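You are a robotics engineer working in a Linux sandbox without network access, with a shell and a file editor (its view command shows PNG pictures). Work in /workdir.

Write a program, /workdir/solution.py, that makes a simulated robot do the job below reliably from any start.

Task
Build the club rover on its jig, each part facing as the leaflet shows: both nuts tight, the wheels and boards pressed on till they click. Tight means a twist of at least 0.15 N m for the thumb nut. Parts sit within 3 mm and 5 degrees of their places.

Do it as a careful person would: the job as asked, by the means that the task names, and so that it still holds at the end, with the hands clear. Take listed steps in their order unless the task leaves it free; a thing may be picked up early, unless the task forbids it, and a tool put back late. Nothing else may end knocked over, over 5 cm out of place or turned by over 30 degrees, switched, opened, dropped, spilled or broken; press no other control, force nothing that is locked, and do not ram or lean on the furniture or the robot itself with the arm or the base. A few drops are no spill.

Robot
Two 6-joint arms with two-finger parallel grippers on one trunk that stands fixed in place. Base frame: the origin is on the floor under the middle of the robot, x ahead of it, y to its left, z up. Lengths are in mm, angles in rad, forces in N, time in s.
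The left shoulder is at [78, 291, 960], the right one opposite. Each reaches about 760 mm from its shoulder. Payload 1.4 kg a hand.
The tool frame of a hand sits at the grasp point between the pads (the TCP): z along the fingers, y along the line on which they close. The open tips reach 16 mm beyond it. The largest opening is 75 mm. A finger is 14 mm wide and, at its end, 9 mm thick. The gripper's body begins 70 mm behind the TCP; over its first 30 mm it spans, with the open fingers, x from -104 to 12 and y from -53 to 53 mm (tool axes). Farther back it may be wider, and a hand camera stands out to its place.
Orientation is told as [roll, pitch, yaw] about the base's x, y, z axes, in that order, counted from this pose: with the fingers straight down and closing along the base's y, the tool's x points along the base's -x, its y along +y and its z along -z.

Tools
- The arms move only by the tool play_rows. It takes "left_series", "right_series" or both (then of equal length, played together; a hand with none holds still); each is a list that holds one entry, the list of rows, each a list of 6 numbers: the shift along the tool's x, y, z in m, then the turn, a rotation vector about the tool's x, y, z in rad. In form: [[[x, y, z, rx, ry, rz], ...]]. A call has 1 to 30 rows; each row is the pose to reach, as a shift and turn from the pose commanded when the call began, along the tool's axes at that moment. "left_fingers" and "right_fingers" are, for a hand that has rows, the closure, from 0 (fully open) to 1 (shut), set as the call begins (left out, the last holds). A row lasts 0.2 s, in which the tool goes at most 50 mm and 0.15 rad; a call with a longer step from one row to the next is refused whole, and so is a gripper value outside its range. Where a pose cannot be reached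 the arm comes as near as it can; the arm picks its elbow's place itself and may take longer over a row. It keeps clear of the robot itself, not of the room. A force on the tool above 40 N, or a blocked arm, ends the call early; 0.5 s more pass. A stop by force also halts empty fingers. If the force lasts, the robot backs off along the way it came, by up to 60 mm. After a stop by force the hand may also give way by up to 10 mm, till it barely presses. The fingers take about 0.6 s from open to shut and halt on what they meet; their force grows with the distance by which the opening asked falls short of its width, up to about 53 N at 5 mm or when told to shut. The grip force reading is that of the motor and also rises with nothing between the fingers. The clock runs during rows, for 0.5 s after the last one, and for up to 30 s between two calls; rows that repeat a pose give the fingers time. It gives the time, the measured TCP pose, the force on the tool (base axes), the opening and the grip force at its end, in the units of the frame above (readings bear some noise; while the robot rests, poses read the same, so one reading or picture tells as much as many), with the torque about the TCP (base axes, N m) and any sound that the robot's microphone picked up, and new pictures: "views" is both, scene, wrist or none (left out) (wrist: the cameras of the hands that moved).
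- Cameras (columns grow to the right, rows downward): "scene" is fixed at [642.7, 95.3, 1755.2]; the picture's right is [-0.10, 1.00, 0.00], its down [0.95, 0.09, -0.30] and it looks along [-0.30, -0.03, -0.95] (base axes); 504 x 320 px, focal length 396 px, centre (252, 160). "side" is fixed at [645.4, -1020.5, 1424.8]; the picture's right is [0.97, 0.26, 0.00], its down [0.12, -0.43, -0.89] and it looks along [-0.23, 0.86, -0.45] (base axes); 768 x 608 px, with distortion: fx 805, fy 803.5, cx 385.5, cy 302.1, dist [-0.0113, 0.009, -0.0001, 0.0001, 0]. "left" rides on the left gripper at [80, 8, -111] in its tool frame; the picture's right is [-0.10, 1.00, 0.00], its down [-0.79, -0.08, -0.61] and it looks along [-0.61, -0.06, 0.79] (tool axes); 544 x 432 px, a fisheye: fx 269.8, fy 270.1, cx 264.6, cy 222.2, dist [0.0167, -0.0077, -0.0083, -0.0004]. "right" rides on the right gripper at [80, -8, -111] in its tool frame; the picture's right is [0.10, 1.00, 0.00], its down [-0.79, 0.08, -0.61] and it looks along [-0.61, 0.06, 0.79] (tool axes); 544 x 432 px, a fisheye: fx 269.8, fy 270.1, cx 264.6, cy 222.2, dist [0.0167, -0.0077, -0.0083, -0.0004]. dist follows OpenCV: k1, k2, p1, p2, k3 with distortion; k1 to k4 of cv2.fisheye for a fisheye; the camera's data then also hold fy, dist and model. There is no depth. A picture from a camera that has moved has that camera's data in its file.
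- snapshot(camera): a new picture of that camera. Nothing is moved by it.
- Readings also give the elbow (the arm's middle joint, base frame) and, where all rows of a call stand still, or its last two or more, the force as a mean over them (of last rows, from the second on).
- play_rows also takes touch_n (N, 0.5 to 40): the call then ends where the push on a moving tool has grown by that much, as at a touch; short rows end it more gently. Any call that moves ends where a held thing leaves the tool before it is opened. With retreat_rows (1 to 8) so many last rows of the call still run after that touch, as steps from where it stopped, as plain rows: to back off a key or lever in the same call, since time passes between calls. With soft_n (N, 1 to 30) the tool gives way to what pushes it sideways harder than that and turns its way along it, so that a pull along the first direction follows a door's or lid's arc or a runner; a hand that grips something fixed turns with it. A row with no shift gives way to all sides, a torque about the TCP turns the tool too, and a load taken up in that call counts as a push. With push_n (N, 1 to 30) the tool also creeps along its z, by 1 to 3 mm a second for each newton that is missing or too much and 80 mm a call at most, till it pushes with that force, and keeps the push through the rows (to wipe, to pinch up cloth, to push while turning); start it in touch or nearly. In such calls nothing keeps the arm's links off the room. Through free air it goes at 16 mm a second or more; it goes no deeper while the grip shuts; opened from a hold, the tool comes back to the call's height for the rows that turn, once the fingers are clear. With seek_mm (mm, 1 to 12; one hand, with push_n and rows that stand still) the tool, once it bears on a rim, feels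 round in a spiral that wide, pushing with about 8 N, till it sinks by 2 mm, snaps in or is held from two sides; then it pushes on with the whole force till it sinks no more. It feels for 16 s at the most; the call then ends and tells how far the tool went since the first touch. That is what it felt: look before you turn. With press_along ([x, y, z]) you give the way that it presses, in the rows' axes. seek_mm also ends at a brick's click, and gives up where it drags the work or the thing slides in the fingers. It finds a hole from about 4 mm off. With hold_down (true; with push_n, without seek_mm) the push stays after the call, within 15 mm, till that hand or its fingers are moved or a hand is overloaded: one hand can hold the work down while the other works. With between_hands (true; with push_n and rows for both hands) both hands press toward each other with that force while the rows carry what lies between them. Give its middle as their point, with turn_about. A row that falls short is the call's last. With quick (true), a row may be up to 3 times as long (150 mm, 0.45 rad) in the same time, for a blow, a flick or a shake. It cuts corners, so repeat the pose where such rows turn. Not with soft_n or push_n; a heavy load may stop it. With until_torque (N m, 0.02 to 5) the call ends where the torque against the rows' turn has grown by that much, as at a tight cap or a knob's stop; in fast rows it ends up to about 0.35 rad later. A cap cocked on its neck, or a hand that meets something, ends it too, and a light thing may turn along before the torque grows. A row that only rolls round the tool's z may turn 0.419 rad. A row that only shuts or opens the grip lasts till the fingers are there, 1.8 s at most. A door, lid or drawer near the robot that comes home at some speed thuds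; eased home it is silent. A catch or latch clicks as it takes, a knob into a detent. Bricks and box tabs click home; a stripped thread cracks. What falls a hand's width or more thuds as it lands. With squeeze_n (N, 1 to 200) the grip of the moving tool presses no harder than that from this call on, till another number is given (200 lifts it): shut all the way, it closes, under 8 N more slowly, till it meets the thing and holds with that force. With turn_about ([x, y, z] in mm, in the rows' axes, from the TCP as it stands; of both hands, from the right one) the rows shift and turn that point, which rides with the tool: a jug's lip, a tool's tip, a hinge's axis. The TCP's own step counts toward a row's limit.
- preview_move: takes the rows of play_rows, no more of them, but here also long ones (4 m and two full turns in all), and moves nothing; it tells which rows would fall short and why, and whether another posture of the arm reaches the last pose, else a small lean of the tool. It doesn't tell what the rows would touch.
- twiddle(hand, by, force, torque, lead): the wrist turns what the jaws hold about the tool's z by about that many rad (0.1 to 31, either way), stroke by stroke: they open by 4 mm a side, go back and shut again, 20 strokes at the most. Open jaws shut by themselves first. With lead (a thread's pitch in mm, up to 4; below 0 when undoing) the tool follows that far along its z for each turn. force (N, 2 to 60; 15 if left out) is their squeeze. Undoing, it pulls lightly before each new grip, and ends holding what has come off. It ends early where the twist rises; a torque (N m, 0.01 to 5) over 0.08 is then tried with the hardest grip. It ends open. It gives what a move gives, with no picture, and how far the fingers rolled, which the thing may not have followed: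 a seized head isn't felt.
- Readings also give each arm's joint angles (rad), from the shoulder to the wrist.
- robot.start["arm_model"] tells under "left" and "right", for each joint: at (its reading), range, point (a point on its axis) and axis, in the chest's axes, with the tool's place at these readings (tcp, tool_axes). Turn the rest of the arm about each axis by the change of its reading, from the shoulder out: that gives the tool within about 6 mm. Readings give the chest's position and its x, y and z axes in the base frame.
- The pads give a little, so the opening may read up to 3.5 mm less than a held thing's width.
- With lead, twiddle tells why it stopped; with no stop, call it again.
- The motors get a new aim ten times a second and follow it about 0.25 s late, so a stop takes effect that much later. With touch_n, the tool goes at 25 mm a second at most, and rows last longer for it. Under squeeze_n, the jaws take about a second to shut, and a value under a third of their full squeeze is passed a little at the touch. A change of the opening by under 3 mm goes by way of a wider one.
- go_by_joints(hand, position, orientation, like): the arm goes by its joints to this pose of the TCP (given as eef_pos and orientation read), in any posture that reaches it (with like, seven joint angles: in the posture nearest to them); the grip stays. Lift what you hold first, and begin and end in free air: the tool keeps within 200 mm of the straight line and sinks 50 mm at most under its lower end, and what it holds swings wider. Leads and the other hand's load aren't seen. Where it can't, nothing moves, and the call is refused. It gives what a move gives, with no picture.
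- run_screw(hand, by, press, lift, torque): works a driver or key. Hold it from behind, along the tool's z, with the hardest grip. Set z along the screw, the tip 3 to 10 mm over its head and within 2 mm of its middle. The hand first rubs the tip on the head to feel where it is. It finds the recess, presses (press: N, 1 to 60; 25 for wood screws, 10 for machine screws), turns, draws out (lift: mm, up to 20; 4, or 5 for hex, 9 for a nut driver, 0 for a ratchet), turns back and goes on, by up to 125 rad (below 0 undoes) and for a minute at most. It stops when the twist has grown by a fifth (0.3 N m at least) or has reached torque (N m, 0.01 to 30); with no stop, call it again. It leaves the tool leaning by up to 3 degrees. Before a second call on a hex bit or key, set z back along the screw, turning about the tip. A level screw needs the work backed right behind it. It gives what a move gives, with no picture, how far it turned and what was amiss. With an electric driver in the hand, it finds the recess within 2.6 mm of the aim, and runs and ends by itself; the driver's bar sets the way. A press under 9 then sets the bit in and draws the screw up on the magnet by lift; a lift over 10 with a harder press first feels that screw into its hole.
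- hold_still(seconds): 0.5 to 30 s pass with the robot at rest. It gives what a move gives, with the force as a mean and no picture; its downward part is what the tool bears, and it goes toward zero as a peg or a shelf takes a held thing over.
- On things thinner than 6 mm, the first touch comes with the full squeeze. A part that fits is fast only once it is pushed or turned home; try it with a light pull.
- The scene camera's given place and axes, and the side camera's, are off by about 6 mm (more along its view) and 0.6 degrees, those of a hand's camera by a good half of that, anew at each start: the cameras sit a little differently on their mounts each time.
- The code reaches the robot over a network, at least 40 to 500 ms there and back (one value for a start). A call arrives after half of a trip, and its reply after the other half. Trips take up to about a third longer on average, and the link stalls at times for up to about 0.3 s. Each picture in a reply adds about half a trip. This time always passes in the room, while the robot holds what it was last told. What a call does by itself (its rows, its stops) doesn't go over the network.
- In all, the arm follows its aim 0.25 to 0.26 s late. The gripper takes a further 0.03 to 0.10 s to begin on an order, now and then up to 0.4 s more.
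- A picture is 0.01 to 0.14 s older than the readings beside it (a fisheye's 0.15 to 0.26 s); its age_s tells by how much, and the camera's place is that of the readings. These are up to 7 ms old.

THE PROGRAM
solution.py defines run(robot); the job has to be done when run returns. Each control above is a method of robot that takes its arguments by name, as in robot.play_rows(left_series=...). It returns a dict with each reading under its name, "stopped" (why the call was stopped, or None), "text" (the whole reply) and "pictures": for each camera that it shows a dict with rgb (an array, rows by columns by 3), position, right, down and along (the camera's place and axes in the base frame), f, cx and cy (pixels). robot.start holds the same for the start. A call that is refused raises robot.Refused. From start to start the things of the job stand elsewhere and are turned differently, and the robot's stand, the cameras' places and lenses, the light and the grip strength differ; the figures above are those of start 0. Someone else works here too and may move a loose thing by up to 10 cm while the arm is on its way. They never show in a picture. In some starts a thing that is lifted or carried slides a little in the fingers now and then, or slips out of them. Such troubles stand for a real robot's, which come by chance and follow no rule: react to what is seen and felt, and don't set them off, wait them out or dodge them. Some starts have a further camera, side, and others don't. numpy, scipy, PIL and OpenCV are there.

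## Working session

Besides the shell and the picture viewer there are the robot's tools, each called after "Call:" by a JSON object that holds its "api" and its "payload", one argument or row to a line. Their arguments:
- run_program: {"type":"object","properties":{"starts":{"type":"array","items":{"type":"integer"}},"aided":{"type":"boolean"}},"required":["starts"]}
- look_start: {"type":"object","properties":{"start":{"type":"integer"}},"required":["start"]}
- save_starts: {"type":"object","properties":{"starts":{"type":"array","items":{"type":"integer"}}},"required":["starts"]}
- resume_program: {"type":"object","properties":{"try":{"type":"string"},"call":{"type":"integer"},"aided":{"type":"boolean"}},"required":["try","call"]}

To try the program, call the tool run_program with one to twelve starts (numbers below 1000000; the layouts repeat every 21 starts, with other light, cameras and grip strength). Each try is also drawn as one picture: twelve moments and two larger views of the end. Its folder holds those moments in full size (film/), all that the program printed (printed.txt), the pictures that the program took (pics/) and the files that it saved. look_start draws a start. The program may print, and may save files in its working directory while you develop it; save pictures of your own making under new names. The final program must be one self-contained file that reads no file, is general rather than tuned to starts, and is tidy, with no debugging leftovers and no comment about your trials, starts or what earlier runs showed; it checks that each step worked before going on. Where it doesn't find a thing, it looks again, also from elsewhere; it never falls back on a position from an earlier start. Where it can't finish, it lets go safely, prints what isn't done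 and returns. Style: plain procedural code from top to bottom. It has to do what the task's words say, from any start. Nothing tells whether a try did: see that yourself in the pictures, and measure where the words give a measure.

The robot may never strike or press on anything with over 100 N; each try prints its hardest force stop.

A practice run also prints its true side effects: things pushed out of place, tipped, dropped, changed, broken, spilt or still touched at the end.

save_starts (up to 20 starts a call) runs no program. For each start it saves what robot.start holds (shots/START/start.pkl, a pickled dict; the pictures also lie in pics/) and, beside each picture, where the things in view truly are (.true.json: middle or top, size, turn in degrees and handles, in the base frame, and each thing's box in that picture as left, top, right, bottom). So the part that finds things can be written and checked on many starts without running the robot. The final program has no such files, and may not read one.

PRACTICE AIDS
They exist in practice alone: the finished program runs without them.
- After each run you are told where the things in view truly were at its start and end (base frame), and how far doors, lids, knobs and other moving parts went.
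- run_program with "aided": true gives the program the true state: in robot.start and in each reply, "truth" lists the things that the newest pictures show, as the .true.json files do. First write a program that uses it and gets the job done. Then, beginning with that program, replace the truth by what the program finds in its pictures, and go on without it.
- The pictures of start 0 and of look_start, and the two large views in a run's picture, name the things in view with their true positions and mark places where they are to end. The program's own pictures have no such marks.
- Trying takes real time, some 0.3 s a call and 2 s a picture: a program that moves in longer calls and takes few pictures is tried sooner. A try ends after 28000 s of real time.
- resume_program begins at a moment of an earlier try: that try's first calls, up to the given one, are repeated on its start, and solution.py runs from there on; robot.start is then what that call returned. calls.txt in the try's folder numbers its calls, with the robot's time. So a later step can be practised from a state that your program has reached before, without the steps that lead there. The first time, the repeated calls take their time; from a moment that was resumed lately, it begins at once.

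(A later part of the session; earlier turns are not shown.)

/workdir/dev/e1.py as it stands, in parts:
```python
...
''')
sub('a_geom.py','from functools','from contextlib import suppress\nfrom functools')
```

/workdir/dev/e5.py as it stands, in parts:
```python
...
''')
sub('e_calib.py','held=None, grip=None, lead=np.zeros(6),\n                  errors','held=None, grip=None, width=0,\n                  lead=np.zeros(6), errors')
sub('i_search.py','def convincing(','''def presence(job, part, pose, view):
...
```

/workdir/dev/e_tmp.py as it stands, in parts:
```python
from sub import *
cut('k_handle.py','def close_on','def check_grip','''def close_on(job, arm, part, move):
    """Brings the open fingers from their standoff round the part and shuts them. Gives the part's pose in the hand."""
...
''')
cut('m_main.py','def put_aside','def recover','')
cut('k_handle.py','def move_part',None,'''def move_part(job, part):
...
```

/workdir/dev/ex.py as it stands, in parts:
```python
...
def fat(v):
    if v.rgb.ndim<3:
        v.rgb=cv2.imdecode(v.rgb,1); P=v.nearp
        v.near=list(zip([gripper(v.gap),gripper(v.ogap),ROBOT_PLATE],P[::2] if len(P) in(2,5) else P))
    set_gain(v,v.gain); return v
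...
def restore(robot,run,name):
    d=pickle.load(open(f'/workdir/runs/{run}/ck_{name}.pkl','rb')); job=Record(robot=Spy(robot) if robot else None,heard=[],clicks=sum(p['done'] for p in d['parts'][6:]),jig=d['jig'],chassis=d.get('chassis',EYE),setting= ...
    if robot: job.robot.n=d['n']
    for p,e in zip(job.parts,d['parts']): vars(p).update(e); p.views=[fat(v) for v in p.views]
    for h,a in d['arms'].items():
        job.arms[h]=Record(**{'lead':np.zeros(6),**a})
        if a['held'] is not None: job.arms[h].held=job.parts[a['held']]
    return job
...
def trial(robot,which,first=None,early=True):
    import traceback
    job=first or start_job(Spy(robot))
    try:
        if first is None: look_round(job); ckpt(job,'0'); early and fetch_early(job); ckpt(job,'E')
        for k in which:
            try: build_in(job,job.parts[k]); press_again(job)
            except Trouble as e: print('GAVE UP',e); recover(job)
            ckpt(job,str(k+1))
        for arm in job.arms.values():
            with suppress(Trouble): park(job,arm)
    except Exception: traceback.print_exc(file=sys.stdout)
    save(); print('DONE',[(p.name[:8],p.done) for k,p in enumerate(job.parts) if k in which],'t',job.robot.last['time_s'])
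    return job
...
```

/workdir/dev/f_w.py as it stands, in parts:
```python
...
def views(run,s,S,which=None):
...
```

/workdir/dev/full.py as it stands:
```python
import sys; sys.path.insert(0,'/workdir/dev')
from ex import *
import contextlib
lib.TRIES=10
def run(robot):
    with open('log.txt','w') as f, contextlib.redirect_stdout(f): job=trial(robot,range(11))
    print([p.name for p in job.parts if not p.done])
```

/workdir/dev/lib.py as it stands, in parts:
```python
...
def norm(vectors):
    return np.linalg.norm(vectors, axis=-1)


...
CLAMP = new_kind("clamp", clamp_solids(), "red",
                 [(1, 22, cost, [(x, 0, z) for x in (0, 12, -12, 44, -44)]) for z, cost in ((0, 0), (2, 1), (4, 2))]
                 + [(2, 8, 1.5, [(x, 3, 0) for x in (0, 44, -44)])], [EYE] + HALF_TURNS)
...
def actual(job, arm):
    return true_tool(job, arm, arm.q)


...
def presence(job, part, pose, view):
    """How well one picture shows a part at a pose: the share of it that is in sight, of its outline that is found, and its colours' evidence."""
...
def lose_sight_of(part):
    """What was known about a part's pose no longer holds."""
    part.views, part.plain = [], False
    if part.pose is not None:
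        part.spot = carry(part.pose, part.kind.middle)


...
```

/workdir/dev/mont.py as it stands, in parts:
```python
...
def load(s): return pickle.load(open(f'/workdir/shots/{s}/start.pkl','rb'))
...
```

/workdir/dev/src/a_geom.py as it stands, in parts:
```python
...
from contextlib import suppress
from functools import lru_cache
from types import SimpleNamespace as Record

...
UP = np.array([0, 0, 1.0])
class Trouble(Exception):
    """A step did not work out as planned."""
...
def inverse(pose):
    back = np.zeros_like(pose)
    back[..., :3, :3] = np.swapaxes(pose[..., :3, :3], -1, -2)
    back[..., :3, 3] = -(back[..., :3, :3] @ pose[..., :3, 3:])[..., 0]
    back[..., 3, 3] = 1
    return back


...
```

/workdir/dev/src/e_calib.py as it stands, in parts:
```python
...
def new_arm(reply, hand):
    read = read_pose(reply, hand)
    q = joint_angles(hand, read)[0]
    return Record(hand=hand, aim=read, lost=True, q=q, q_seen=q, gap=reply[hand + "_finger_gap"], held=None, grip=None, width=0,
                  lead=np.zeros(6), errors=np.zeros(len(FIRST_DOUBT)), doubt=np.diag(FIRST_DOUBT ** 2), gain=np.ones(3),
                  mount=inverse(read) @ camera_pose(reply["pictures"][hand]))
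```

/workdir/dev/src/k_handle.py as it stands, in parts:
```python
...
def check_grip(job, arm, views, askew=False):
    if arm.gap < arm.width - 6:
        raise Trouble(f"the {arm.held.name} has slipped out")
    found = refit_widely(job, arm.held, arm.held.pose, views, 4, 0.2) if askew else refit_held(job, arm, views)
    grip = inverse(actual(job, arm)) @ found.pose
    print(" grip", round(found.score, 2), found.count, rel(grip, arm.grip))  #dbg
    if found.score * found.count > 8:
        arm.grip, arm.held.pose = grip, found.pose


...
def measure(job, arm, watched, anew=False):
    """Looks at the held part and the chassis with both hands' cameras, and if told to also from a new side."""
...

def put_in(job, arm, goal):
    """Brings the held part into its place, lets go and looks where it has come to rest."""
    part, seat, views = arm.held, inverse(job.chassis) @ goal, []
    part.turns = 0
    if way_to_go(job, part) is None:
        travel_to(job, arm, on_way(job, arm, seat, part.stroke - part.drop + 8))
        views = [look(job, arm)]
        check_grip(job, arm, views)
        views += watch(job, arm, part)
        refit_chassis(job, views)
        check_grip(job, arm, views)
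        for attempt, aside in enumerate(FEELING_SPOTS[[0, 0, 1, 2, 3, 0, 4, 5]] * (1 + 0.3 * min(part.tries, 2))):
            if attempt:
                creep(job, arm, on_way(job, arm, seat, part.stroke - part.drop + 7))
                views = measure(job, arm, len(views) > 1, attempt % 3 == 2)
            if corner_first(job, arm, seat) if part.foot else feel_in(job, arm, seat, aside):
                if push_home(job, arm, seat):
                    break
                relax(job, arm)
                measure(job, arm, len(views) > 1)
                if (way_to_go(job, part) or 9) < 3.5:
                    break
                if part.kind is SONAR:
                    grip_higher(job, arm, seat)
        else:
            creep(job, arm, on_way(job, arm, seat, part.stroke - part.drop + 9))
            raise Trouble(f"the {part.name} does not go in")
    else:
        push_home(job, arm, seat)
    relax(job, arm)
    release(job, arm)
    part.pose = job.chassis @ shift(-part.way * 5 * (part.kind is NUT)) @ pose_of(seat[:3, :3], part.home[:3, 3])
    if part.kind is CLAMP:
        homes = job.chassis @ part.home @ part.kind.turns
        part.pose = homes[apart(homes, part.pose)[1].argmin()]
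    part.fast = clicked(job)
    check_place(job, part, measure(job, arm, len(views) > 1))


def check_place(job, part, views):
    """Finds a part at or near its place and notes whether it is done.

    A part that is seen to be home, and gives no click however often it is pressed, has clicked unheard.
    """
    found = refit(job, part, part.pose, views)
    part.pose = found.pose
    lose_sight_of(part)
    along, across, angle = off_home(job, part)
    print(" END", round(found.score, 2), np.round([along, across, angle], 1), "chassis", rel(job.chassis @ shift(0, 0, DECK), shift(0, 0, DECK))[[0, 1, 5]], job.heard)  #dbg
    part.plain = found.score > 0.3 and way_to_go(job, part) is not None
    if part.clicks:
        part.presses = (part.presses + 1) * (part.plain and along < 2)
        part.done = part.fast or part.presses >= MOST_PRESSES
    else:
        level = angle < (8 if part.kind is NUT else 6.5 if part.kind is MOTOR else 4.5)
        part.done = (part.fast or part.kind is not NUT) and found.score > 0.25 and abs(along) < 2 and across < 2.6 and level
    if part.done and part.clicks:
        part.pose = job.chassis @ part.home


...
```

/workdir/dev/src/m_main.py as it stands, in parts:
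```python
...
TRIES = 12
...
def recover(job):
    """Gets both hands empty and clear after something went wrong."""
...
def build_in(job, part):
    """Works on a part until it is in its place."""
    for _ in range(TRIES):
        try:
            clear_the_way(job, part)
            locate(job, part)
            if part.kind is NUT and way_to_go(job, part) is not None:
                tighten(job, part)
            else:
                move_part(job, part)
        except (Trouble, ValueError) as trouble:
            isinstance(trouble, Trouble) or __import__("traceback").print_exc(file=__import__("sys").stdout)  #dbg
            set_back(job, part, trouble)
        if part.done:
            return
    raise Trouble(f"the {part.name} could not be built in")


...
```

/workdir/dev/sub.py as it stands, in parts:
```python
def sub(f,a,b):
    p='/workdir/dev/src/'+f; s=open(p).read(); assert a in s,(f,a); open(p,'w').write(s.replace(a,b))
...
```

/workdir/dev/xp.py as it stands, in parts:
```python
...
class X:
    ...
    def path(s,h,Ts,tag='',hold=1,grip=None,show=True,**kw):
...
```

```bash
cd /workdir/dev; export OMP_NUM_THREADS=1 OPENBLAS_NUM_THREADS=1; cat > t55.py <<'E'
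from ex import *
import glob
for d in sorted(glob.glob('/workdir/runs/061_*')+glob.glob('/workdir/runs/056_*')+glob.glob('/workdir/runs/055_*')):
    run=d.split('/')[-1]; N=[pickle.load(open(d+f'/ck_{k}.pkl','rb'))['n'] for k in range(1,6)]
    A=pickle.load(open(d+'/views.pkl','rb')); out=[]
    for k in (1,2,3,4):
        job=restore(None,run,str(k))
        V=[fat(v) for v in A if N[k-1]<v.call<=N[k] and v.parts[k][1] is not None and norm(v.parts[k][1][:2,3]-job.parts[k].home[:2,3])<15 and v.parts[k][1][2,3]>job.parts[k].home[2,3]+(7 if k==4 else -5)]
        groups=[]
        for v in V:
            if groups and v.call-groups[-1][-1].call<=3: groups[-1].append(v)
            else: groups.append([v])
        for G in groups:
            job.parts[k].pose=G[-1].parts[k][1]
            for j,p in enumerate(job.parts[:k]):
                r=np.array([presence(job,p,G[-1].parts[j][1],v) for v in G if v.sure]).reshape(-1,3)
                if r[:,0].sum()>0.7:
                    e,c=r[:,0]@r[:,1:]/r[:,0].sum(); out.append((round(e+c/10,2),round(e,2),round(c,1),k,j,G[0].call))
    print(run,len(out),[tuple(float(x) for x in o) for o in sorted(out)[:3]],flush=True)
E
time python3 t55.py
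```

```text
055_start274 16 [(0.6, 0.5, 1.0, 3.0, 1.0, 122.0), (0.61, 0.48, 1.3, 2.0, 1.0, 87.0), (0.62, 0.44, 1.8, 3.0, 2.0, 122.0)]
055_start278 16 [(0.62, 0.49, 1.3, 3.0, 2.0, 141.0), (0.64, 0.47, 1.7, 3.0, 2.0, 128.0), (0.66, 0.48, 1.8, 4.0, 1.0, 157.0)]
055_start284 15 [(0.59, 0.43, 1.6, 3.0, 1.0, 121.0), (0.59, 0.44, 1.5, 3.0, 1.0, 134.0), (0.64, 0.49, 1.5, 4.0, 1.0, 150.0)]
055_start289 17 [(0.59, 0.46, 1.4, 3.0, 2.0, 148.0), (0.63, 0.5, 1.4, 4.0, 1.0, 162.0), (0.64, 0.47, 1.7, 3.0, 2.0, 137.0)]
055_start291 16 [(0.6, 0.45, 1.6, 4.0, 2.0, 188.0), (0.61, 0.45, 1.7, 3.0, 1.0, 171.0), (0.65, 0.49, 1.6, 2.0, 1.0, 143.0)]
055_start353 34 [(0.56, 0.4, 1.5, 3.0, 2.0, 159.0), (0.56, 0.41, 1.5, 3.0, 2.0, 174.0), (0.57, 0.42, 1.5, 3.0, 2.0, 201.0)]
056_start420 22 [(0.53, 0.39, 1.3, 4.0, 1.0, 154.0), (0.54, 0.4, 1.4, 2.0, 1.0, 96.0), (0.54, 0.43, 1.1, 2.0, 1.0, 106.0)]
056_start423 16 [(0.58, 0.41, 1.7, 3.0, 2.0, 139.0), (0.63, 0.45, 1.8, 4.0, 2.0, 171.0), (0.65, 0.47, 1.8, 4.0, 1.0, 171.0)]
056_start424 16 [(0.52, 0.38, 1.4, 3.0, 2.0, 119.0), (0.55, 0.4, 1.5, 3.0, 2.0, 129.0), (0.57, 0.46, 1.1, 3.0, 1.0, 129.0)]
056_start426 15 [(0.66, 0.46, 2.0, 3.0, 2.0, 156.0), (0.69, 0.46, 2.3, 3.0, 2.0, 143.0), (0.72, 0.49, 2.3, 3.0, 2.0, 128.0)]
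056_start435 30 [(0.53, 0.35, 1.8, 3.0, 1.0, 212.0), (0.58, 0.37, 2.1, 3.0, 2.0, 171.0), (0.59, 0.4, 1.9, 4.0, 1.0, 227.0)]
056_start437 38 [(0.57, 0.38, 1.9, 3.0, 2.0, 151.0), (0.58, 0.39, 1.9, 4.0, 0.0, 249.0), (0.62, 0.41, 2.1, 4.0, 0.0, 236.0)]
061_start443 16 [(0.63, 0.49, 1.4, 3.0, 1.0, 127.0), (0.68, 0.49, 1.8, 3.0, 1.0, 115.0), (0.68, 0.52, 1.6, 4.0, 2.0, 145.0)]
061_start446 16 [(0.51, 0.36, 1.5, 3.0, 2.0, 138.0), (0.6, 0.42, 1.8, 3.0, 2.0, 125.0), (0.61, 0.49, 1.2, 4.0, 2.0, 157.0)]
061_start447 22 [(0.64, 0.44, 2.0, 3.0, 2.0, 168.0), (0.65, 0.45, 2.0, 2.0, 0.0, 103.0), (0.66, 0.5, 1.6, 4.0, 2.0, 218.0)]
061_start456 19 [(-0.11, 0.07, -1.9, 3.0, 1.0, 193.0), (-0.06, 0.11, -1.7, 3.0, 1.0, 205.0), (0.61, 0.51, 1.0, 2.0, 1.0, 110.0)]
061_start458 28 [(0.52, 0.41, 1.1, 4.0, 1.0, 229.0), (0.54, 0.4, 1.3, 3.0, 2.0, 127.0), (0.59, 0.43, 1.7, 4.0, 2.0, 189.0)]
061_start461 22 [(0.6, 0.44, 1.6, 3.0, 1.0, 227.0), (0.61, 0.44, 1.7, 4.0, 1.0, 243.0), (0.62, 0.5, 1.2, 3.0, 2.0, 227.0)]
real	2m20.310s
user	2m15.886s
sys	0m1.218s
```

```bash
cd /workdir; grep -h -o "watch[^g]*grip 0\.[0-9]*" runs/05[3-6]_*/log.txt runs/061_*/log.txt | awk '{print $NF}' | sort -n | awk '{a[int($1*20)]++} END{for(k=0;k<20;k++) if(a[k]) print k/20, a[k]}'; grep -n -B1 -A3 "watch[^g]*grip 0\.\([0-2][0-9]*\|3[0-4]\?\) " runs/05[3-6]_*/log.txt runs/061_*/log.txt | cut -c1-250; grep -c "anew" runs/05[56]_*/log.txt runs/061_*/log.txt
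```

```text
0.15 1
0.2 1
0.25 1
0.3 2
0.35 13
0.4 30
0.45 49
0.5 67
0.55 33
0.6 40
0.65 31
0.7 5
0.75 3
runs/055_start353/log.txt-140- grip 0.45 194 [-3.2  0.6  0.2  0.1 -0.6  0.2]
runs/055_start353/log.txt:141: watch 370 0.0 [ 0.3  0.8 -0.5] grip 0.34 416 [-0.2 -2.6  0.9  0.4 -0.2 -0.2]
runs/055_start353/log.txt-142-  hover [ 0.6 -0.   7.8 -0.4  0.1 -0.1]  [ 0.6 -0.5 -0.8]  True
runs/055_start353/log.txt-143- >> 664 ['heard: snap']   push 2.0 [ 1.3 -0.2 -2.3] 1
runs/055_start353/log.txt-144- END 0.4 [0.4 0.2 0.3] chassis [-0.2  0.1  0.1] [1]
--
runs/056_start437/log.txt-138-  hover [ 0.3  1.1 10.1  0.2 -0.2 -0.2]  [0.3 1.4 9.3]  [0.  1.3 9.3]  [-0.7  1.3  8.9]  [1.8 1.6 9.2]  [-0.7  1.   9.5]  [2.5 1.6 9.2]  [-1.6  1.9  9.1]  False
runs/056_start437/log.txt:139: watch 370 0.5 [-0.6 -0.6 -0.5] grip 0.19 313 [-1.5  0.6 -8.6  0.5 16.9  0.2]
runs/056_start437/log.txt-140-  hover [-1.5  0.4  8.6 -0.1  0.3 -0.1]  [-1.   0.6  7.9]  [-0.3  0.5  8.3]  [-2.2  0.2  8.1]  [-0.2  0.5  8.2]  [0.5 0.5 8. ]  [-2.2  0.2  7.8]  False
runs/056_start437/log.txt-141- grip 0.24 245 [-0.4 -0.4 -0.6  0.2  1.3 -0.5]
runs/056_start437/log.txt-142-  hover [ 1.  -0.7  9.9  0.2  0.1 -0.2]  [ 0.2 -0.9  8.3]  [ 0.5 -0.7  8.2]  [-0.7 -0.4  8.2]  [ 1.7 -1.1  9.1]  [-0.3 -0.4  8.3]  [-1.2 -0.7  8.4]  False
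--
runs/056_start437/log.txt-144-  hover [ 1.1  0.6  9.8 -0.  -0.   0.1]  [2.2 0.6 9.1]  [-0.4  0.3  9.1]  [-0.4  0.4  8.7]  [1.9 0.2 9.7]  [-0.   0.6  8.7]  [-0.6  0.5  9. ]  False
runs/056_start437/log.txt:145: watch 370 0.5 [-0.7 -0.1 -0.7] grip 0.21 287 [-0.3  0.1  2.4 -0.  -2.9 -0.2]
runs/056_start437/log.txt-146-  hover [ 0.4  0.2  9.3  0.1 -0.2  0.2]  [-1.2  0.9  8.4]  [1.2 1.  8.7]  [-1.2  0.8  8.4]  [0.7 0.7 8.7]  [0.9 0.9 8.5]  [-1.4  0.7  8.5]  False
runs/056_start437/log.txt-147- grip 0.25 142 [-0.5 -0.1 -0.4 -0.3 -0.1  0. ]
runs/056_start437/log.txt-148-  hover [-1.7 -0.  11.3  0.1 -0.  -0.2]  [-1.7  0.   8.5]  [0.6 0.1 8.7]  [-2.  -0.1  8.3]  [ 0.1 -0.   8.7]  [0.4 0.2 8.7]  [-2.2 -0.   8.4]  False
--
runs/061_start447/log.txt-23- grip 0.4 212 [-0.1 -0.2 -0.3  0.1  5.6 -0.3]
runs/061_start447/log.txt:24: watch 370 0.1 [-0.2  0.9 -0.3] grip 0.34 347 [ 1.8 -2.5 -0.6  0.5 -0.5 -0. ]
runs/061_start447/log.txt-25-  hover [1 1] [ 0.3  0.5 -0.9] level [1.2 0.3 1. ] end [-0.2 -0.5  1.3 -1.   0.6  0.1] False
runs/061_start447/log.txt-26- grip 0.33 351 [-1.5  2.2  0.1  0.2 -0.7  0.4]
runs/061_start447/log.txt-27-  hover [1 1] [ 0.9 -0.5  0.4] level [0.2 3.4 5.4] end [-1.4  2.9  5.7 -0.4  1.  -0.2] False
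--
runs/061_start456/log.txt-40- [anew 0.07 0.55 1106 [ 0.7   7.37 -0.68 -0.03  0.    0.02]] grip 0.57 94 [-0.  -0.3  0.7 -0.5 -0.  -0.3]
runs/061_start456/log.txt:41: watch 310 0.0 [-0.2  0.8 -0.5] grip 0.25 169 [-5.8  0.8 -0.2 -0.5 -2.6 -0.1]
runs/061_start456/log.txt-42-  hover [ 3.5  1.1 25.1  0.8 -2.3 -0.2]  [ 6.1  1.7 25.7]  [ 5.4  1.6 24.7]  [ 7.9  2.8 31.6]  [ 0.  -0.9 23.2]  [-5.2  3.9 10.7]a pose is out of the left arm's reach; trying again
runs/061_start456/log.txt-43- grip 0.57 109 [ 5.3 -0.2 -0.8  0.5  3.9  0.8]
runs/061_start456/log.txt-44- closely clamp [-140.  -80.  779.] [0.62 3.04 1.22]
runs/055_start274/log.txt:1
runs/055_start278/log.txt:1
runs/055_start284/log.txt:0
runs/055_start289/log.txt:1
runs/055_start291/log.txt:0
runs/055_start353/log.txt:3
runs/056_start420/log.txt:0
runs/056_start423/log.txt:3
runs/056_start424/log.txt:2
runs/056_start426/log.txt:2
runs/056_start435/log.txt:1
runs/056_start437/log.txt:3
runs/061_start443/log.txt:1
runs/061_start446/log.txt:1
runs/061_start447/log.txt:0
runs/061_start456/log.txt:3
runs/061_start458/log.txt:2
runs/061_start461/log.txt:0
```

```bash
cd /workdir; sed -n 126,165p runs/056_start437/log.txt | cut -c1-260; sed -n 20,36p runs/061_start447/log.txt | cut -c1-200
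```

```text
 grip 0.5 211 [ 1.2  0.1 -0.3 -0.5  0.9  1.4]
 offered 0.5 97 [ 0.4  2.7 -4.5 -0.1  0.8 -0.4]
 offered 0.52 94 [ 1.1  2.1 -2.7 -0.3  0.5 -0.5]
 close [-1.2  1.4 -0. ]  gap 11.5 13.4
 grip 0.43 136 [-1.7 -0.4  1.   0.  -2.2  0.3]
 grip 0.46 135 [ 1.2 -0.1 -4.4 -0.4  3.  -0.7]
 watch 370 0.5 [-0.8 -0.4 -0.5] grip 0.4 287 [ 2.9  0.9 -4.6  0.1  0.9  0.5]
  hover [-0.  -0.4  8.5 -0.1  0.1  0.1]  [-0.4 -0.3  5.1]  True
  push 4.0 [-0.4 -0.3  4.7]  push 7.5 [-0.3 -0.6  4.2]  push 10.5 [-0.2 -0.9  3.7]  push 13.0 [ 0.2 -0.8  3.3]
 grip 0.39 271 [-0.5 -0.7 -0.2  0.5  0.  -0.1]
 lacking 2.6513062
 grip 0.23 253 [ 2.4 -0.4 -6.1 -0.6  4.4  0.1]
  hover [ 0.3  1.1 10.1  0.2 -0.2 -0.2]  [0.3 1.4 9.3]  [0.  1.3 9.3]  [-0.7  1.3  8.9]  [1.8 1.6 9.2]  [-0.7  1.   9.5]  [2.5 1.6 9.2]  [-1.6  1.9  9.1]  False
 watch 370 0.5 [-0.6 -0.6 -0.5] grip 0.19 313 [-1.5  0.6 -8.6  0.5 16.9  0.2]
  hover [-1.5  0.4  8.6 -0.1  0.3 -0.1]  [-1.   0.6  7.9]  [-0.3  0.5  8.3]  [-2.2  0.2  8.1]  [-0.2  0.5  8.2]  [0.5 0.5 8. ]  [-2.2  0.2  7.8]  False
 grip 0.24 245 [-0.4 -0.4 -0.6  0.2  1.3 -0.5]
  hover [ 1.  -0.7  9.9  0.2  0.1 -0.2]  [ 0.2 -0.9  8.3]  [ 0.5 -0.7  8.2]  [-0.7 -0.4  8.2]  [ 1.7 -1.1  9.1]  [-0.3 -0.4  8.3]  [-1.2 -0.7  8.4]  False
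 grip 0.21 244 [-0.1  0.  -0.9  0.4  1.5 -0.2]
  hover [ 1.1  0.6  9.8 -0.  -0.   0.1]  [2.2 0.6 9.1]  [-0.4  0.3  9.1]  [-0.4  0.4  8.7]  [1.9 0.2 9.7]  [-0.   0.6  8.7]  [-0.6  0.5  9. ]  False
 watch 370 0.5 [-0.7 -0.1 -0.7] grip 0.21 287 [-0.3  0.1  2.4 -0.  -2.9 -0.2]
  hover [ 0.4  0.2  9.3  0.1 -0.2  0.2]  [-1.2  0.9  8.4]  [1.2 1.  8.7]  [-1.2  0.8  8.4]  [0.7 0.7 8.7]  [0.9 0.9 8.5]  [-1.4  0.7  8.5]  False
 grip 0.25 142 [-0.5 -0.1 -0.4 -0.3 -0.1  0. ]
  hover [-1.7 -0.  11.3  0.1 -0.  -0.2]  [-1.7  0.   8.5]  [0.6 0.1 8.7]  [-2.  -0.1  8.3]  [ 0.1 -0.   8.7]  [0.4 0.2 8.7]  [-2.2 -0.   8.4]  False
 grip 0.33 111 [-4.7  0.  -3.8 -0.2 10.7  0.4]
  hover [ 1.  -0.4 11.2  0.2  0.4 -0.1]  [ 1.6 -0.3 10.3]  [ 0.  -0.3  9.6]  [ 0.1 -0.1  9.6]  [ 1.1 -0.8 10.1]  [2.3 0.1 9. ]  [-0.4 -0.1  9.2]  False
the sonar does not go in; trying again
 grip 0.34 75 [ 0.1  0.4  1.1 -1.  14.   0.6]
 closely sonar [ 120. -100.  776.] [0.55 2.66 1.33]
## sonar right 21.0 cY t10@-173 cX t40@177 7.2 t 1634.7
 refit 0.55 [1.   0.61 2.27] True [-0.   0.1 -0.2  0.  -0.   0.1] close [-0.5 -0.4 -0.5]  gap 19.8 21.0
## over to 13.4 cZ t54@25 cY t5@179
 grip 0.52 205 [ 0.9  0.4  2.1  0.5 -3.5 -0. ]
 [anew 0.3 0.3 1224 [ 1.12  0.97 -0.97 -0.    0.    0.  ]] offered 0.56 110 [ 6.   2.3 -0.3  0.2 -1.   0. ]
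 [anew 0.32 0.32 1165 [-0.24  0.48 -0.32  0.    0.   -0.  ]] offered 0.58 97 [-0.3  0.7  0.3  0.2 -1.   0.3]
 close [-0.7 -0.3  0.1]  gap 11.6 13.4
 grip 0.46 85 [-0.2 -0.7 -0.   0.  -1.7 -0.5]
 grip 0.46 93 [ 2.   0.7 -3.9 -0.2  2.4 -0.2]
 watch 310 0.0 [-0.6 -0.6 -0.5] grip 0.47 316 [ 0.7 -0.2 -1.2 -0.2 -0.6 -0.2]
  hover [ 0.4 -0.8  8.2 -0.   0.1  0.1]  [-0.1 -1.3  4.6]  True
  push 4.0 [-0.6 -1.5  4.2]  push 7.5 [ 0.2 -2.   3.8]  push 10.5 [-0.  -2.   3.6]  push 13.0 [-0.1 -2.3  2.8]
CKPT 2 82 t 180.0
## right motor right 18.8 cX t0@71 cX t0@98 1.5 t 180.0
 refit 0.59 [1.   0.55 2.41] True [ 0.2  0.1 -0.3 -0.  -0.   0.4] close [ 0.4 -0.8 -1.2]  gap 17.4 18.8
 grip 0.4 212 [-0.1 -0.2 -0.3  0.1  5.6 -0.3]
 watch 370 0.1 [-0.2  0.9 -0.3] grip 0.34 347 [ 1.8 -2.5 -0.6  0.5 -0.5 -0. ]
  hover [1 1] [ 0.3  0.5 -0.9] level [1.2 0.3 1. ] end [-0.2 -0.5  1.3 -1.   0.6  0.1] False
 grip 0.33 351 [-1.5  2.2  0.1  0.2 -0.7  0.4]
  hover [1 1] [ 0.9 -0.5  0.4] level [0.2 3.4 5.4] end [-1.4  2.9  5.7 -0.4  1.  -0.2] False
 watch 370 0.6 [ 0.6  0.6 -0.5] grip 0.35 502 [ 0.2 -1.7  0.7 -1.  -5.6 -0.5]
  hover [1 1] [1.2 1.1 0. ] level [1.3 0.1 1.2] end [ 0.2 -0.8  1.5 -0.7  0.8 -0.1] False
 grip 0.47 315 [-1.4  2.   0.4  0.  -0.2  0.2]
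  hover [-1  1] [ 2.  -1.  -2.1] level [0.7 0.1 0.6] end [ 0.1 -1.8  0.6 -1.1 -0.1  0.1] True
  push 2.0 [ 0.5 -2.   0.5]
 END 0.52 [-1.4  0.6  2.9] chassis [ 0.2 -0.1 -0.1] []
CKPT 3 130 t 277.9
## clamp left 22 cY t44@180 cY t69@34 6.2 t 277.9
 refit 0.54 [1.   0.5  2.79] True [ 0.1 -0.   0.1 -0.3  0.1  0.1] close [ 0.3  0.8 -0.4]  gap 20.6 22
```

```bash
cd /workdir; grep -n "right wheel" -A32 runs/061_start461/log.txt | cut -c1-240 | head -50; grep -n "## sonar" -A12 runs/061_start443/log.txt | cut -c1-240
```

```text
99:## right wheel right 16 cX t58@90 cZ t81@125 10.2 t 1135.9
100- refit 0.69 [0.86 0.56 0.75] True [ 0.  -0.4  0.3  0.4 -0.5 -0.7] close [-0.7  0.2 -0.2]  gap 15.1 16
101-## over to 56 cZ t68@-35 cY t35@-0
102- grip 0.64 54 [-1.2  0.3  0.9 -0.1 -1.5  0.5]
103- offered 0.69 221 [ 1.4  1.  -1.7 -1.4 -0.6 -1.7]
104- offered 0.68 214 [-0.  -0.   0.   0.4 -0.1 -0.7]
105- close [ 0.2 -0.3  0.8]  gap 54.3 56
106- grip 0.67 218 [-0.5 -0.3 -1.6  0.  -0.4  0.1]
107- grip 0.74 101 [ 0.1  0.  -0.   0.4  0.2  0.7]
108- watch 310 0.9 [-0.2  0.8 -0.5] grip 0.57 257 [-0.5  0.1  0.4 -0.1  0.2 -0.1]
109-  hover [10.1  0.6  3.   0.1 -0.1 -0.2]  [ 4.2 -0.1 -1.7]  [3.8 0.  1.6]  [ 4.1 -0.3  0.7]  [4.  0.3 0.9]  [3.8 0.3 0.9]  [4.  0.4 0.4]  [3.6 1.6 5.6]  [4.5 1.  0.3]  False
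110- grip 0.59 240 [ 0.8 -0.1 -0.7 -0.  -0.4  0.6]
111-  hover [10.1  0.3  0.5  0.2 -0.  -0. ]  [ 4.8  0.7 -0.4]  [4.8 0.1 1.9]  [4.6 0.6 1.7]  [4.8 0.6 1.4]  [4.7 0.3 0.4]  [3.8 2.3 9.3]  [5.5 0.1 4.6]  [4.8 1.1 1.3]  [ 5.2 -0.9 -0.5]  False
112- watch 370 0.6 [ 0.4  0.7 -0.5] grip 0.66 382 [-0.8  0.2  0.4 -0.7 -0.2 -0.3]
113-  hover [10.6 -1.6  0.5 -0.   0.   0.1]  [ 6.1 -1.4  1.1]  [6.  0.2 5. ]  [6.1 0.3 0.6]  [ 6.4 -1.3  1.5]  [5.7 0.3 1.2]  [5.9 0.1 1.1]  [6.1 0.1 0.2]  [5.4 2.5 9.6]  [ 5.9  0.9 -0.2]  False
114- grip 0.76 260 [ 0.3 -0.2 -0.1 -0.2  0.2 -0.2]
115-  hover [11.3  0.9  1.7  0.2 -0.4 -0.2]  [ 5.5  0.3 -3.9]  [5.5 0.3 0.6]  [ 5.6 -0.3  0.7]  [ 5.7  0.3 -0.3]  [5.8 0.4 3.2]  [ 6.1 -0.4 -0.9]  False
116- grip 0.73 201 [-0.2  0.1  0.4  0.1  0.   0.5]
117-  hover [9.9 1.1 1.4 0.1 0.  0.1]  [ 5.2  0.1 -1.9]  [5.7 0.2 1.3]  [ 6.1 -0.1  1.9]  [ 5.5 -0.   0.7]  [5.4 0.3 2.4]  [ 6.3 -1.3  0.3]  False
118- watch 310 0.6 [-0.5  0.8 -0.3] grip 0.67 453 [ 0.2 -0.1 -0.8 -0.2 -1.  -0.2]
119-  hover [ 7.5 -1.7 -6.7 -0.4  0.7 -0.3]  [ 4.8  0.5 -4.4]  [ 5.   0.4 -1.8]  [ 5.6 -0.2 -1.7]  [ 5.5 -0.3 -1.9]  [ 5.5 -0.3 -1.3]  [ 5.3 -0.1  1.3]  [ 5.2  0.4 -3.1]  [4.9 0.5 1. ]  [ 6.4 -2.7 -1.7]  False
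120- grip 0.63 327 [ 0.8 -0.1 -0.3  0.1  0.9  0.6]
121-  hover [10.2 -1.4 -0.5  0.3  0.1  0.1]  [ 4.7 -1.5 -1.3]  [3.4 1.5 1.9]  [4.  0.6 1.3]  [3.6 1.2 0.7]  [3.6 1.2 0.3]  [0.6 0.3 0.3]  True
122-  push 2.0 [-2.   2.   0.6] >> 577 ['heard: snap']   push 3.5 [-3.5  2.7  0.6] 1
123- END 0.65 [-0.7  0.7  2.1] chassis [-0.2  0.1  0.6] [1]
124-CKPT 8 583 t 1380.1
125- closely controller [335.   7. 766.] [0.34 0.75 4.6 ]
126-## controller right 46.0 cY t57@46 LOOSE 2.5 7.2 t 1393.8
127- refit 0.5 [ 0.76  0.41 -0.42] True [ 0.1 -0.  -0.  -0.  -0.1 -0.4] close [0.9 0.1 1.6] 2.0 gap 43.5 46.0
128- grip 0.49 82 [-0.5  0.4 -2.  -0.2 -1.  -2.2]
129- grip 0.59 86 [-0.2 -0.1  0.6  0.9  0.5  0.4]
130- closely controller [-122. -100.  773.] [0.6  2.65 3.12]
131-## controller left 43.9 cY t15@-0 cX t15@91 1.4 t 1446.3
95:## sonar right 15.8 cX t45@78 cZ t54@159 11.0 t 1203.8
96- refit 0.55 [1.   0.58 1.56] True [ 0.  -0.1 -0.1  0.  -0.   0.2] close [ 0.8 -1.1  0.1]  gap 13.6 15.8
97-## over to 13.4 cZ t40@30 cY t10@1
98- grip 0.42 164 [-0.8  0.6  1.8 -0.7 -1.4 -1.4]
99- offered 0.52 111 [ 2.  -0.4  1.4 -0.6  0.6 -0.3]
100- [anew 0.3 0.3 1269 [ 0.66 -0.22  0.4  -0.   -0.    0.  ]] offered 0.59 139 [-0.4 -0.5  0.1  0.8 -0.7 -0.1]
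101- close [0.6 0.6 0.4]  gap 11.6 13.4
102- grip 0.51 137 [ 0.1  0.  -1.1  0.1 -0.5  0.4]
103- grip 0.54 136 [-0.4 -0.1  1.1 -0.6 -0.  -0.2]
104- watch 370 0.0 [-0.6  0.6 -0.5] grip 0.44 423 [ 1.5  0.  -1.  -0.5 -0.  -0.1]
105-  hover [-1.2 -2.8  8.5 -0.1  0.1 -0.2]  [-2.4 -2.6  0.3]  True
106-  push 4.0 [-1.4 -4.6 -1.2]  push 7.5 [-2.1 -3.2 -1.6]  push 10.5 [-2.1 -3.3 -2.2]  push 13.0 [-2.1 -3.4 -2.8]
107- grip 0.38 390 [-1.1 -0.2 -0.1 -0.5  0.4 -0.3]
--
113:## sonar left 21.0 cY t50@29 cZ t68@18 7.7 t 1325.7
114- refit 0.47 [1.   0.46 0.92] True [-0.   0.  -0.1  0.  -0.  -0.1] close [ 0.5 -1.   0.1]  gap 19.7 21.0
115-## over to 13.4 cZ t48@164 cY t25@-180
116- grip 0.41 47 [-1.4 -0.3 -1.1  0.1 -2.8  0.2]
117- offered 0.49 83 [-0.9  4.  -3.  -1.3  2.1 -1.9]
118- offered 0.49 83 [-1.5  1.2 -1.5  0.6  1.   0.3]
119- close [-0.7  0.1  0.4]  gap 11.9 13.4
120- grip 0.47 77 [ 0.2  0.  -0.3  0.3 -0.1  0.4]
121- grip 0.52 74 [ 1.  -0.4 -1.5  0.1  1.4 -0.3]
122- watch 310 0.0 [ 0.8  0.1 -0.5] grip 0.5 220 [-0.9  0.2 -2.8  0.3  2.3  0.2]
123-  hover [ 0.3 -0.4  9.4  0.1  0.1 -0. ]  [1.2 0.6 2.4]  True
124-  push 4.0 [1.  0.2 0.7]  push 7.5 [ 1.5 -0.6 -1.5]  push 10.5 [ 0.7 -2.1 -3.7] >> 617 ['heard: snap']   push 12.0 [ 1.6 -2.4 -4.4] 1
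125- END 0.55 [-0.7  0.7  2.6] chassis [-0.2  0.   0.1] [1]
```

```bash
cd /workdir/dev; cat > ed.py <<'E'
from sub import *
sub('k_handle.py','''    grip = inverse(actual(job, arm)) @ found.pose
    print(" grip"''','''    grip, arm.fit = inverse(actual(job, arm)) @ found.pose, found.score
    print(" grip"''')
sub('e_calib.py','held=None, grip=None, width=0,','held=None, grip=None, width=0, fit=0,')
sub('k_handle.py','''                views = measure(job, arm, len(views) > 1, attempt % 3 == 2)
''','''                views = measure(job, arm, len(views) > 1, attempt % 3 == 2)
            if arm.fit < 0.35:
                views = measure(job, arm, len(views) > 1)
            if arm.fit < 0.23:
                raise Trouble(f"it is not clear how the {part.name} sits in the fingers")
            check_seated(job, views)
''')
sub('k_handle.py','''    check_place(job, part, measure(job, arm, len(views) > 1))
''','''    views = measure(job, arm, len(views) > 1)
    check_place(job, part, views)
    if part.kind is CLAMP:
        check_seated(job, views)
''')
sub('k_handle.py','''def put_in(job, arm, goal):''','''def check_seated(job, views):
    """Makes sure that the parts which only rest in their places, till a nut holds them, have not been knocked out."""
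    built = [part for part in job.parts if part.done]
    for part in built if not any(part.fast for part in built) else ():
        in_sight, edges, colour = np.reshape([presence(job, part, part.pose, view) for view in views if view.sure], (-1, 3)).T
        if in_sight.sum() > 0.7 and in_sight @ (edges + colour / 10 - 0.3) < 0:
            for undone in [other for other in built if other is part or other.kind is CLAMP]:
                undone.done = False
                lose_sight_of(undone)
            raise Trouble(f"the {part.name} has come out of its place")


def put_in(job, arm, goal):''')
sub('k_handle.py','found.score > 0.25 and abs(along) < 2 and across','found.score > 0.25 and -3.5 < along < 2 and across')
sub('m_main.py','''    """Works on a part until it is in its place."""
    for _ in range(TRIES):
''','''    """Works on a part until it is in its place. An earlier part that is knocked out meanwhile is put back first."""
    for _ in range(TRIES):
        for earlier in takewhile(lambda other: other is not part, job.parts):
            if not earlier.done:
                build_in(job, earlier)
''')
sub('a_geom.py','from functools import lru_cache','from functools import lru_cache\nfrom itertools import takewhile')
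E
python3 ed.py; head -30 src/a_geom.py; cat src/l_turn.py; python3 - <<'E'
s=open('/workdir/dev/ex.py').read()
s=s.replace("except Trouble as e: print('GAVE UP',e); recover(job)","except Trouble as e: print('GAVE UP',e); recover(job); break")
open('/workdir/dev/ex.py','w').write(s)
E
python3 build.py
```

```text
"""Builds the club rover on its jig.

Lengths are in mm. Poses are 4 x 4 matrices in the jig frame unless said otherwise: its origin lies on the
floor under the middle of the chassis, x runs along the wheels' axle, y toward the leaflet and z up.
"""
import time
from contextlib import suppress
from functools import lru_cache
from itertools import takewhile
from types import SimpleNamespace as Record

import cv2
import numpy as np
from scipy.ndimage import gaussian_filter
from scipy.spatial import ConvexHull
from scipy.spatial.transform import Rotation

HANDS = ("left", "right")
OTHER = {"left": "right", "right": "left"}
EYE = np.eye(4)
UP = np.array([0, 0, 1.0])


class Trouble(Exception):
    """A step did not work out as planned."""


# ---------------------------------------------------------------- poses

def shift(*xyz):


# ---------------------------------------------------------------- tightening a nut

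NUT_OPENING, NUT_TWIST = 38.0, 0.22
THREAD_PITCH, THREAD_LENGTH = 0.8, 4.6


def plan_strokes(job, part):
    """The arm and grasp that can turn a nut farthest, with the nut's poses along one clockwise stroke."""
    maps, grasps = height_map(job, [part]), grasps_for(NUT)
    seat = job.chassis @ shift(0, 0, 2.5) @ part.home
    poses, best = seat @ turn(2, -np.radians(np.arange(0, 720, 6))), None
    for arm in job.arms.values():
        cost, tools = grasp_table(job, arm, grasps, poses[:60], maps, (NUT_OPENING - 22.7) / 2, (0, 0, 6))
        cost, swing = np.r_[cost, cost], np.tile(solve(job, arm, tools)[0][..., 5], (2, 1))
        for length in range(24, 5, -1):
            windows = np.lib.stride_tricks.sliding_window_view(np.arange(120), length)[:60]
            total = cost[windows].mean(1) + cost[windows].max(1) / 2 + 40 / length
            total[np.abs(np.diff(swing[windows], axis=1)).max(1) > 0.5] = np.inf
            first, grasp = np.unravel_index(total.argmin(), total.shape)
            if total[first, grasp] < (best.cost if best else np.inf):
                best = Record(cost=total[first, grasp], arm=arm, grasp=grasps.poses[grasp], poses=poses[windows[first]])
    if best is None:
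        raise Trouble(f"no hand can turn the {part.name}")
    return best


def stroke_angles(job, plan):
    """The nut's angle at each row of a stroke: gently at first, and slower where the elbow has to swing."""
    elbow = joints_for(job, plan.arm, plan.poses @ plan.grasp)[:, 2]
    run = np.r_[0, np.cumsum(np.maximum(np.abs(np.diff(elbow)) / 0.11, 0.78))]
    return np.interp(np.r_[0, 0.4, np.linspace(1.1, run[-1], min(int(run[-1]) + 1, 29))], run, np.radians(6) * np.arange(len(run)))


def stroke(job, arm, plan, height, push):
    """Turns the nut through one stroke and swings the open fingers back. Gives the angle turned, and whether the twist stopped it."""
    angles = stroke_angles(job, plan)
    nuts = shift(0, 0, height) @ job.chassis @ plan.start @ turn(2, -angles)
    q = joints_for(job, arm, nuts @ plan.grasp)
    for attempt in range(4):
        if attempt or np.abs((actual(job, arm) - nuts[0] @ plan.grasp)[:3, 3]).max() > 2.2:
            hover(job, arm, nuts[0] @ plan.grasp, 2.2, 2 + attempt)
        stay(job, arm, 2, 0, squeeze_n=50)
        if 19 < arm.gap < 25:
            break
        print(" miss", arm.gap, end="")  #dbg
        stay(job, arm, 2, NUT_OPENING)
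    else:
        raise Trouble("the nut is not between the fingers")
    rows = q + np.linspace(1, 0, len(q))[:, None] * arm.lead + [force_offset(job, arm, row, nuts[0, :3, 3], -push * UP) for row in q]
    reply = play(job, arm, rows[1:], until_torque=NUT_TWIST)
    reached = norm(q - arm.q).argmin()
    print(f" [{np.degrees(angles[reached]):.0f} {wrench(job, arm)[5]:.2f} g{arm.gap} z{(actual(job, arm) - nuts[reached] @ plan.grasp)[2, 3]:.1f}{' STOP' * bool(reply['stopped'])}]", end="")  #dbg
    back = (q + np.linspace(1, 0, len(q))[:, None] * arm.lead)[:reached:2][::-1]
    play(job, arm, np.r_[[q[reached]] * 2, back, q[:1] + arm.lead], NUT_OPENING, quick=True)
    learn_lead(job, arm, q[0], 0.4)
    return angles[reached], bool(reply["stopped"])


def tighten(job, part):
    """Turns a nut down, stroke by stroke, until it withstands the twist time after time.

    The joints' friction can feign a twist. So it takes more such stops in a row once one has proved false,
    or while the nut can't yet have come down the whole thread.
    """
    plan = plan_strokes(job, part)
    arm, plan.start = plan.arm, inverse(job.chassis) @ plan.poses[0]
    standoff = plan.poses[0] @ plan.grasp @ shift(0, 0, -STANDOFF)
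    print("## tighten", arm.hand, show(standoff), len(plan.poses) * 6, "t", job.robot.last["time_s"])  #dbg
    park(job, job.arms[OTHER[arm.hand]])
    travel_to(job, arm, standoff, NUT_OPENING)
    refit_chassis(job, [look(job, arm)])
    creep(job, arm, standoff @ shift(0, 0, STANDOFF - 14))
    turns, withstood, needed, height, part.fast = 0, 0, 2, way_to_go(job, part), False
    while not part.fast and turns < 9:
        left = np.clip(height - 2.3 - THREAD_PITCH * turns, 0, 2.5)
        angle, stopped = stroke(job, arm, plan, left, 1.5 if turns < 1 and height > 3 else 0.3)
        turns, part.turns = turns + angle / (2 * np.pi), part.turns + angle / (2 * np.pi)
        if withstood and not (stopped and angle < 0.6):
            withstood, needed = 0, min(needed + 1, 7)
        withstood += stopped
        part.fast = withstood >= (needed if part.turns * THREAD_PITCH > THREAD_LENGTH else 7)
    creep(job, arm, standoff, 5)
    print(" TIGHT", round(part.turns, 1), "t", job.robot.last["time_s"])  #dbg
    part.pose = job.chassis @ shift(0, 0, 1) @ part.home
    views = [look(job, arm)]
    views += watch(job, arm, part)
    refit_chassis(job, views)
    check_place(job, part, views)
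```

```bash
cd /workdir; cat > solution.py <<'E'
import sys; sys.path.insert(0,'/workdir/dev')
from ex import *
import traceback, contextlib
def run(robot):
    job=restore(robot,'061_start456','4')
    lib.tighten=lambda job,part: setattr(part,'done',True)
    with open('log.txt','w') as f, contextlib.redirect_stdout(f): trial(robot,[4],first=job)
E
```

```text
(no output)
```

Call:
{"api": "resume_program", "payload": {
  "try": "061_start456",
  "call": 207
}}

```text
start 456: the program ran to its end; ended at 826 s after 170 calls; force stops 0; side effects: none; picture: runs/064_start456/film.png
truly, at the start (base frame, mm): battery holder middle [320.0, 44.0, 759.0], turned -56.0 degrees; gear motor middle [363.0, 132.0, 761.0], turned 131.0 degrees; gear motor middle [585.0, -89.0, 761.0], turned 138.0 degrees; motor clamp middle [287.0, 202.0, 762.0], turned -45.0 degrees; thumb nut middle [501.0, 324.0, 749.0], turned 6.0 degrees; thumb nut middle [250.0, 319.0, 749.0], turned -90.0 degrees; drive wheel middle [459.0, 233.0, 778.0], turned -135.0 degrees; drive wheel middle [686.0, 7.0, 778.0], turned 45.0 degrees; controller board middle [527.0, -164.0, 756.0], turned 84.0 degrees; line sensor middle [455.0, -54.0, 762.0], turned -67.0 degrees; sonar module middle [601.0, -5.0, 758.0], turned -122.0 degrees; red banana plug middle [325.0, 410.0, 746.0], turned 139.0 degrees; rover chassis middle [527.0, 74.0, 787.0], turned -45.0 degrees; red banana plug middle [297.0, 438.0, 746.0], turned 162.0 degrees; yellow banana plug middle [280.0, 455.0, 746.0], turned -50.0 degrees; green work board middle [520.0, 68.0, 757.0], turned -45.0 degrees
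truly, at the end (base frame, mm): battery holder middle [559.0, 109.0, 784.0], turned 135.0 degrees; gear motor middle [521.0, 145.0, 785.0], turned 92.0 degrees; gear motor middle [597.0, 71.0, 785.0], turned -130.0 degrees; motor clamp middle [565.0, 115.0, 800.0], turned -44.0 degrees; thumb nut middle [501.0, 324.0, 749.0], turned 6.0 degrees; thumb nut middle [546.0, 134.0, 816.0], turned 91.0 degrees; drive wheel middle [459.0, 233.0, 778.0], turned -135.0 degrees; drive wheel middle [686.0, 7.0, 778.0], turned 45.0 degrees; controller board middle [527.0, -164.0, 756.0], turned 84.0 degrees; line sensor middle [455.0, -54.0, 762.0], turned -67.0 degrees; sonar module middle [601.0, -5.0, 758.0], turned -122.0 degrees; black banana plug middle [207.0, 529.0, 746.0], turned 136.0 degrees; black banana plug middle [235.0, 501.0, 746.0], turned 157.0 degrees; yellow banana plug middle [252.0, 484.0, 746.0], turned 136.0 degrees; yellow banana plug middle [280.0, 455.0, 746.0], turned -50.0 degrees; red banana plug middle [297.0, 438.0, 746.0], turned 162.0 degrees
truly, parts that move: brown mailer front wall turns from 90 (shut) to 0 (open) degrees: 0 at the start, 0 to 0 on the way, 0 at the end; brown mailer right front ear turns from 90 (shut) to 0 (open) degrees: -0 at the start, -0 to -0 on the way, -0 at the end; brown mailer left front ear turns from 90 (shut) to 0 (open) degrees: -0 at the start, -0 to -0 on the way, -0 at the end
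```

```bash
cd /workdir; cut -c1-220 runs/064_start456/log.txt
```

```text
 >> 207 ['left hand out of reach, approached as far as the arm can: row 3 (row 3: joint 6 at its end (1 is at the shoulder); short by 15.0 mm and 0.035 rad)']  closely left thumb nut [-369.  -24.  749.] [0.64 2.56 1.27]
## left thumb nut left 22.7 cY t3@-178 cY t25@-45 2.1 t 462.6
 refit 0.55 [1.   0.46 2.68] True [-0.5  0.3 -0.4  0.7  0.7 -0. ] close [ 0.9 -0.3 -0.2]  gap 21.5 22.7
 grip 0.42 41 [-0.1 -0.   0.2  0.   0.5 -0. ]
 watch 310 0.1 [ 0.1  0.8 -0.5] grip 0.57 121 [-1.  -0.3  1.3 -0.2  1.2  0.1]
the left motor has come out of its place; trying again
 grip 0.74 38 [ 0.4  0.3 -0.  -0.2  0.8  0. ]
 closely clamp [ -1.  56. 799.] [0.58 1.85 7.07]
## clamp left 22 cX t29@18 LIFT 1.0 t 524.9
 refit 0.52 [0.93 0.46 2.55] True [-0.   0.3 -0.3 -0.3 -0.6  0. ] close [ 1.1  0.9 -0.9]  gap 20.8 22
 grip 0.38 24 [ 3.9  0.3 -2.6  0.1 10.8  0.5]
 grip 0.52 33 [ 2.6  0.1  6.   0.1 -2.   0.1]
 closely left motor [-54.  47. 784.] [ 0.08 -0.7   0.  ]
 closely left motor [-118.   12.  765.] [0.56 2.5  1.1 ]
 closely left motor [-118.   12.  765.] [0.52 2.54 1.04]
 closely left motor [-118.   12.  765.] [0.49 2.38 1.01]
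## left motor left 22.2 cY t25@-36 cZ t55@-24 11.1 t 619.4
 refit 0.53 [0.53 0.61 2.29] True [-0.3  0.2  0.1 -0.   0.  -0.1] close [-0.2  1.  -0.6]  gap 20.4 22.2
## over to 18.8 cX t64@124 cX t60@90
 grip 0.41 139 [-0.4  0.2  0.9  0.3  1.2 -0. ]
 offered 0.39 85 [ 1.5 -5.   0.8 -0.9 -0.4 -1. ]
 offered 0.34 86 [ 0.6 -2.4 -0.7 -0.6 -0.1 -0.8]
 close [-0.3  0.1  1. ]  gap 17.3 18.8
 grip 0.5 55 [-0.9 -1.5  0.6  0.4 -1.5  0.3]
 grip 0.53 55 [ 0.1 -0.2  0.   0.   0.4  0.3]
 watch 260 0.0 [ 0.8 -0.3 -0.5] grip 0.5 318 [-2.   2.5  7.5 -1.3  2.7  0.3]
  hover [1 1] [-0.8 -0.8 -2.9] level [ 0.7 -1.1 -4.1] end [ 2.6 -2.  -3.   0.1  0.7 -0.2] True
  push 2.0 [ 2.7 -1.8 -2. ]
 END 0.5 [-0.4  0.8  2.9] chassis [-0.1 -0.6  0.2] []
 closely clamp [-140.  -80.  775.] [0.53 3.36 1.4 ]
## clamp left 22 cX t25@47 cY t25@9 6.7 t 719.5
 refit 0.55 [1.   0.6  2.68] True [-0.   0.2  0.1 -0.   0.  -0.1] close [-1.   0.7 -0.3]  gap 20.8 22
 grip 0.59 102 [ 1.7  0.2  2.4 -0.1  0.9  0.1]
 watch 310 0.0 [-0.2  0.8 -0.5] grip 0.57 220 [-0.4 -0.2  1.   0.8 -0.4 -0.2]
  hover [ 0.1 -0.5 12.  -0.2  0.  -0.2]  [-1.3 -0.3  8.5]  [-0.7 -1.1  7.9]  True
  push 2.0 [-0.5 -1.8 -0.7]
 END 0.68 [-0.8  0.4  0.7] chassis [-0.5 -0.3  0.6] []
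 closely left thumb nut [-210.  -10.  757.] [0.68 1.35 1.22]
## left thumb nut left 22.7 cY t20@-25 cY t20@31 1.6 t 778.0
 refit 0.71 [1.   0.79 2.18] True [ 0.1  0.2 -0.2  0.   0.  -0.2] close [-0.4  0.3  0.9]  gap 21.2 22.7
 grip 0.76 79 [-1.  -0.   1.3  0.1  1.2 -0. ]
 watch 310 0.5 [-0.5  0.7 -0.5] grip 0.71 122 [ 0.5  0.4 -0.9 -0.1  0.4 -0. ]
  hover [-0.9  0.4  6.9 -0.2  0.1  0.2]  [-1.  -0.5  2.4]  True
  push 2.0 [-0.7 -0.5  0.9]
 END 0.73 [4.2 0.5 1.4] chassis [-0.5 -0.3  0.6] []
CKPT 5 374 t 814.7
DONE [('left thu', True)] t 825.6
```

```bash
cd /workdir; sed -i 's/lib.TRIES=10/lib.TRIES=12/' dev/full.py; cp dev/full.py solution.py
```

```text
(no output)
```

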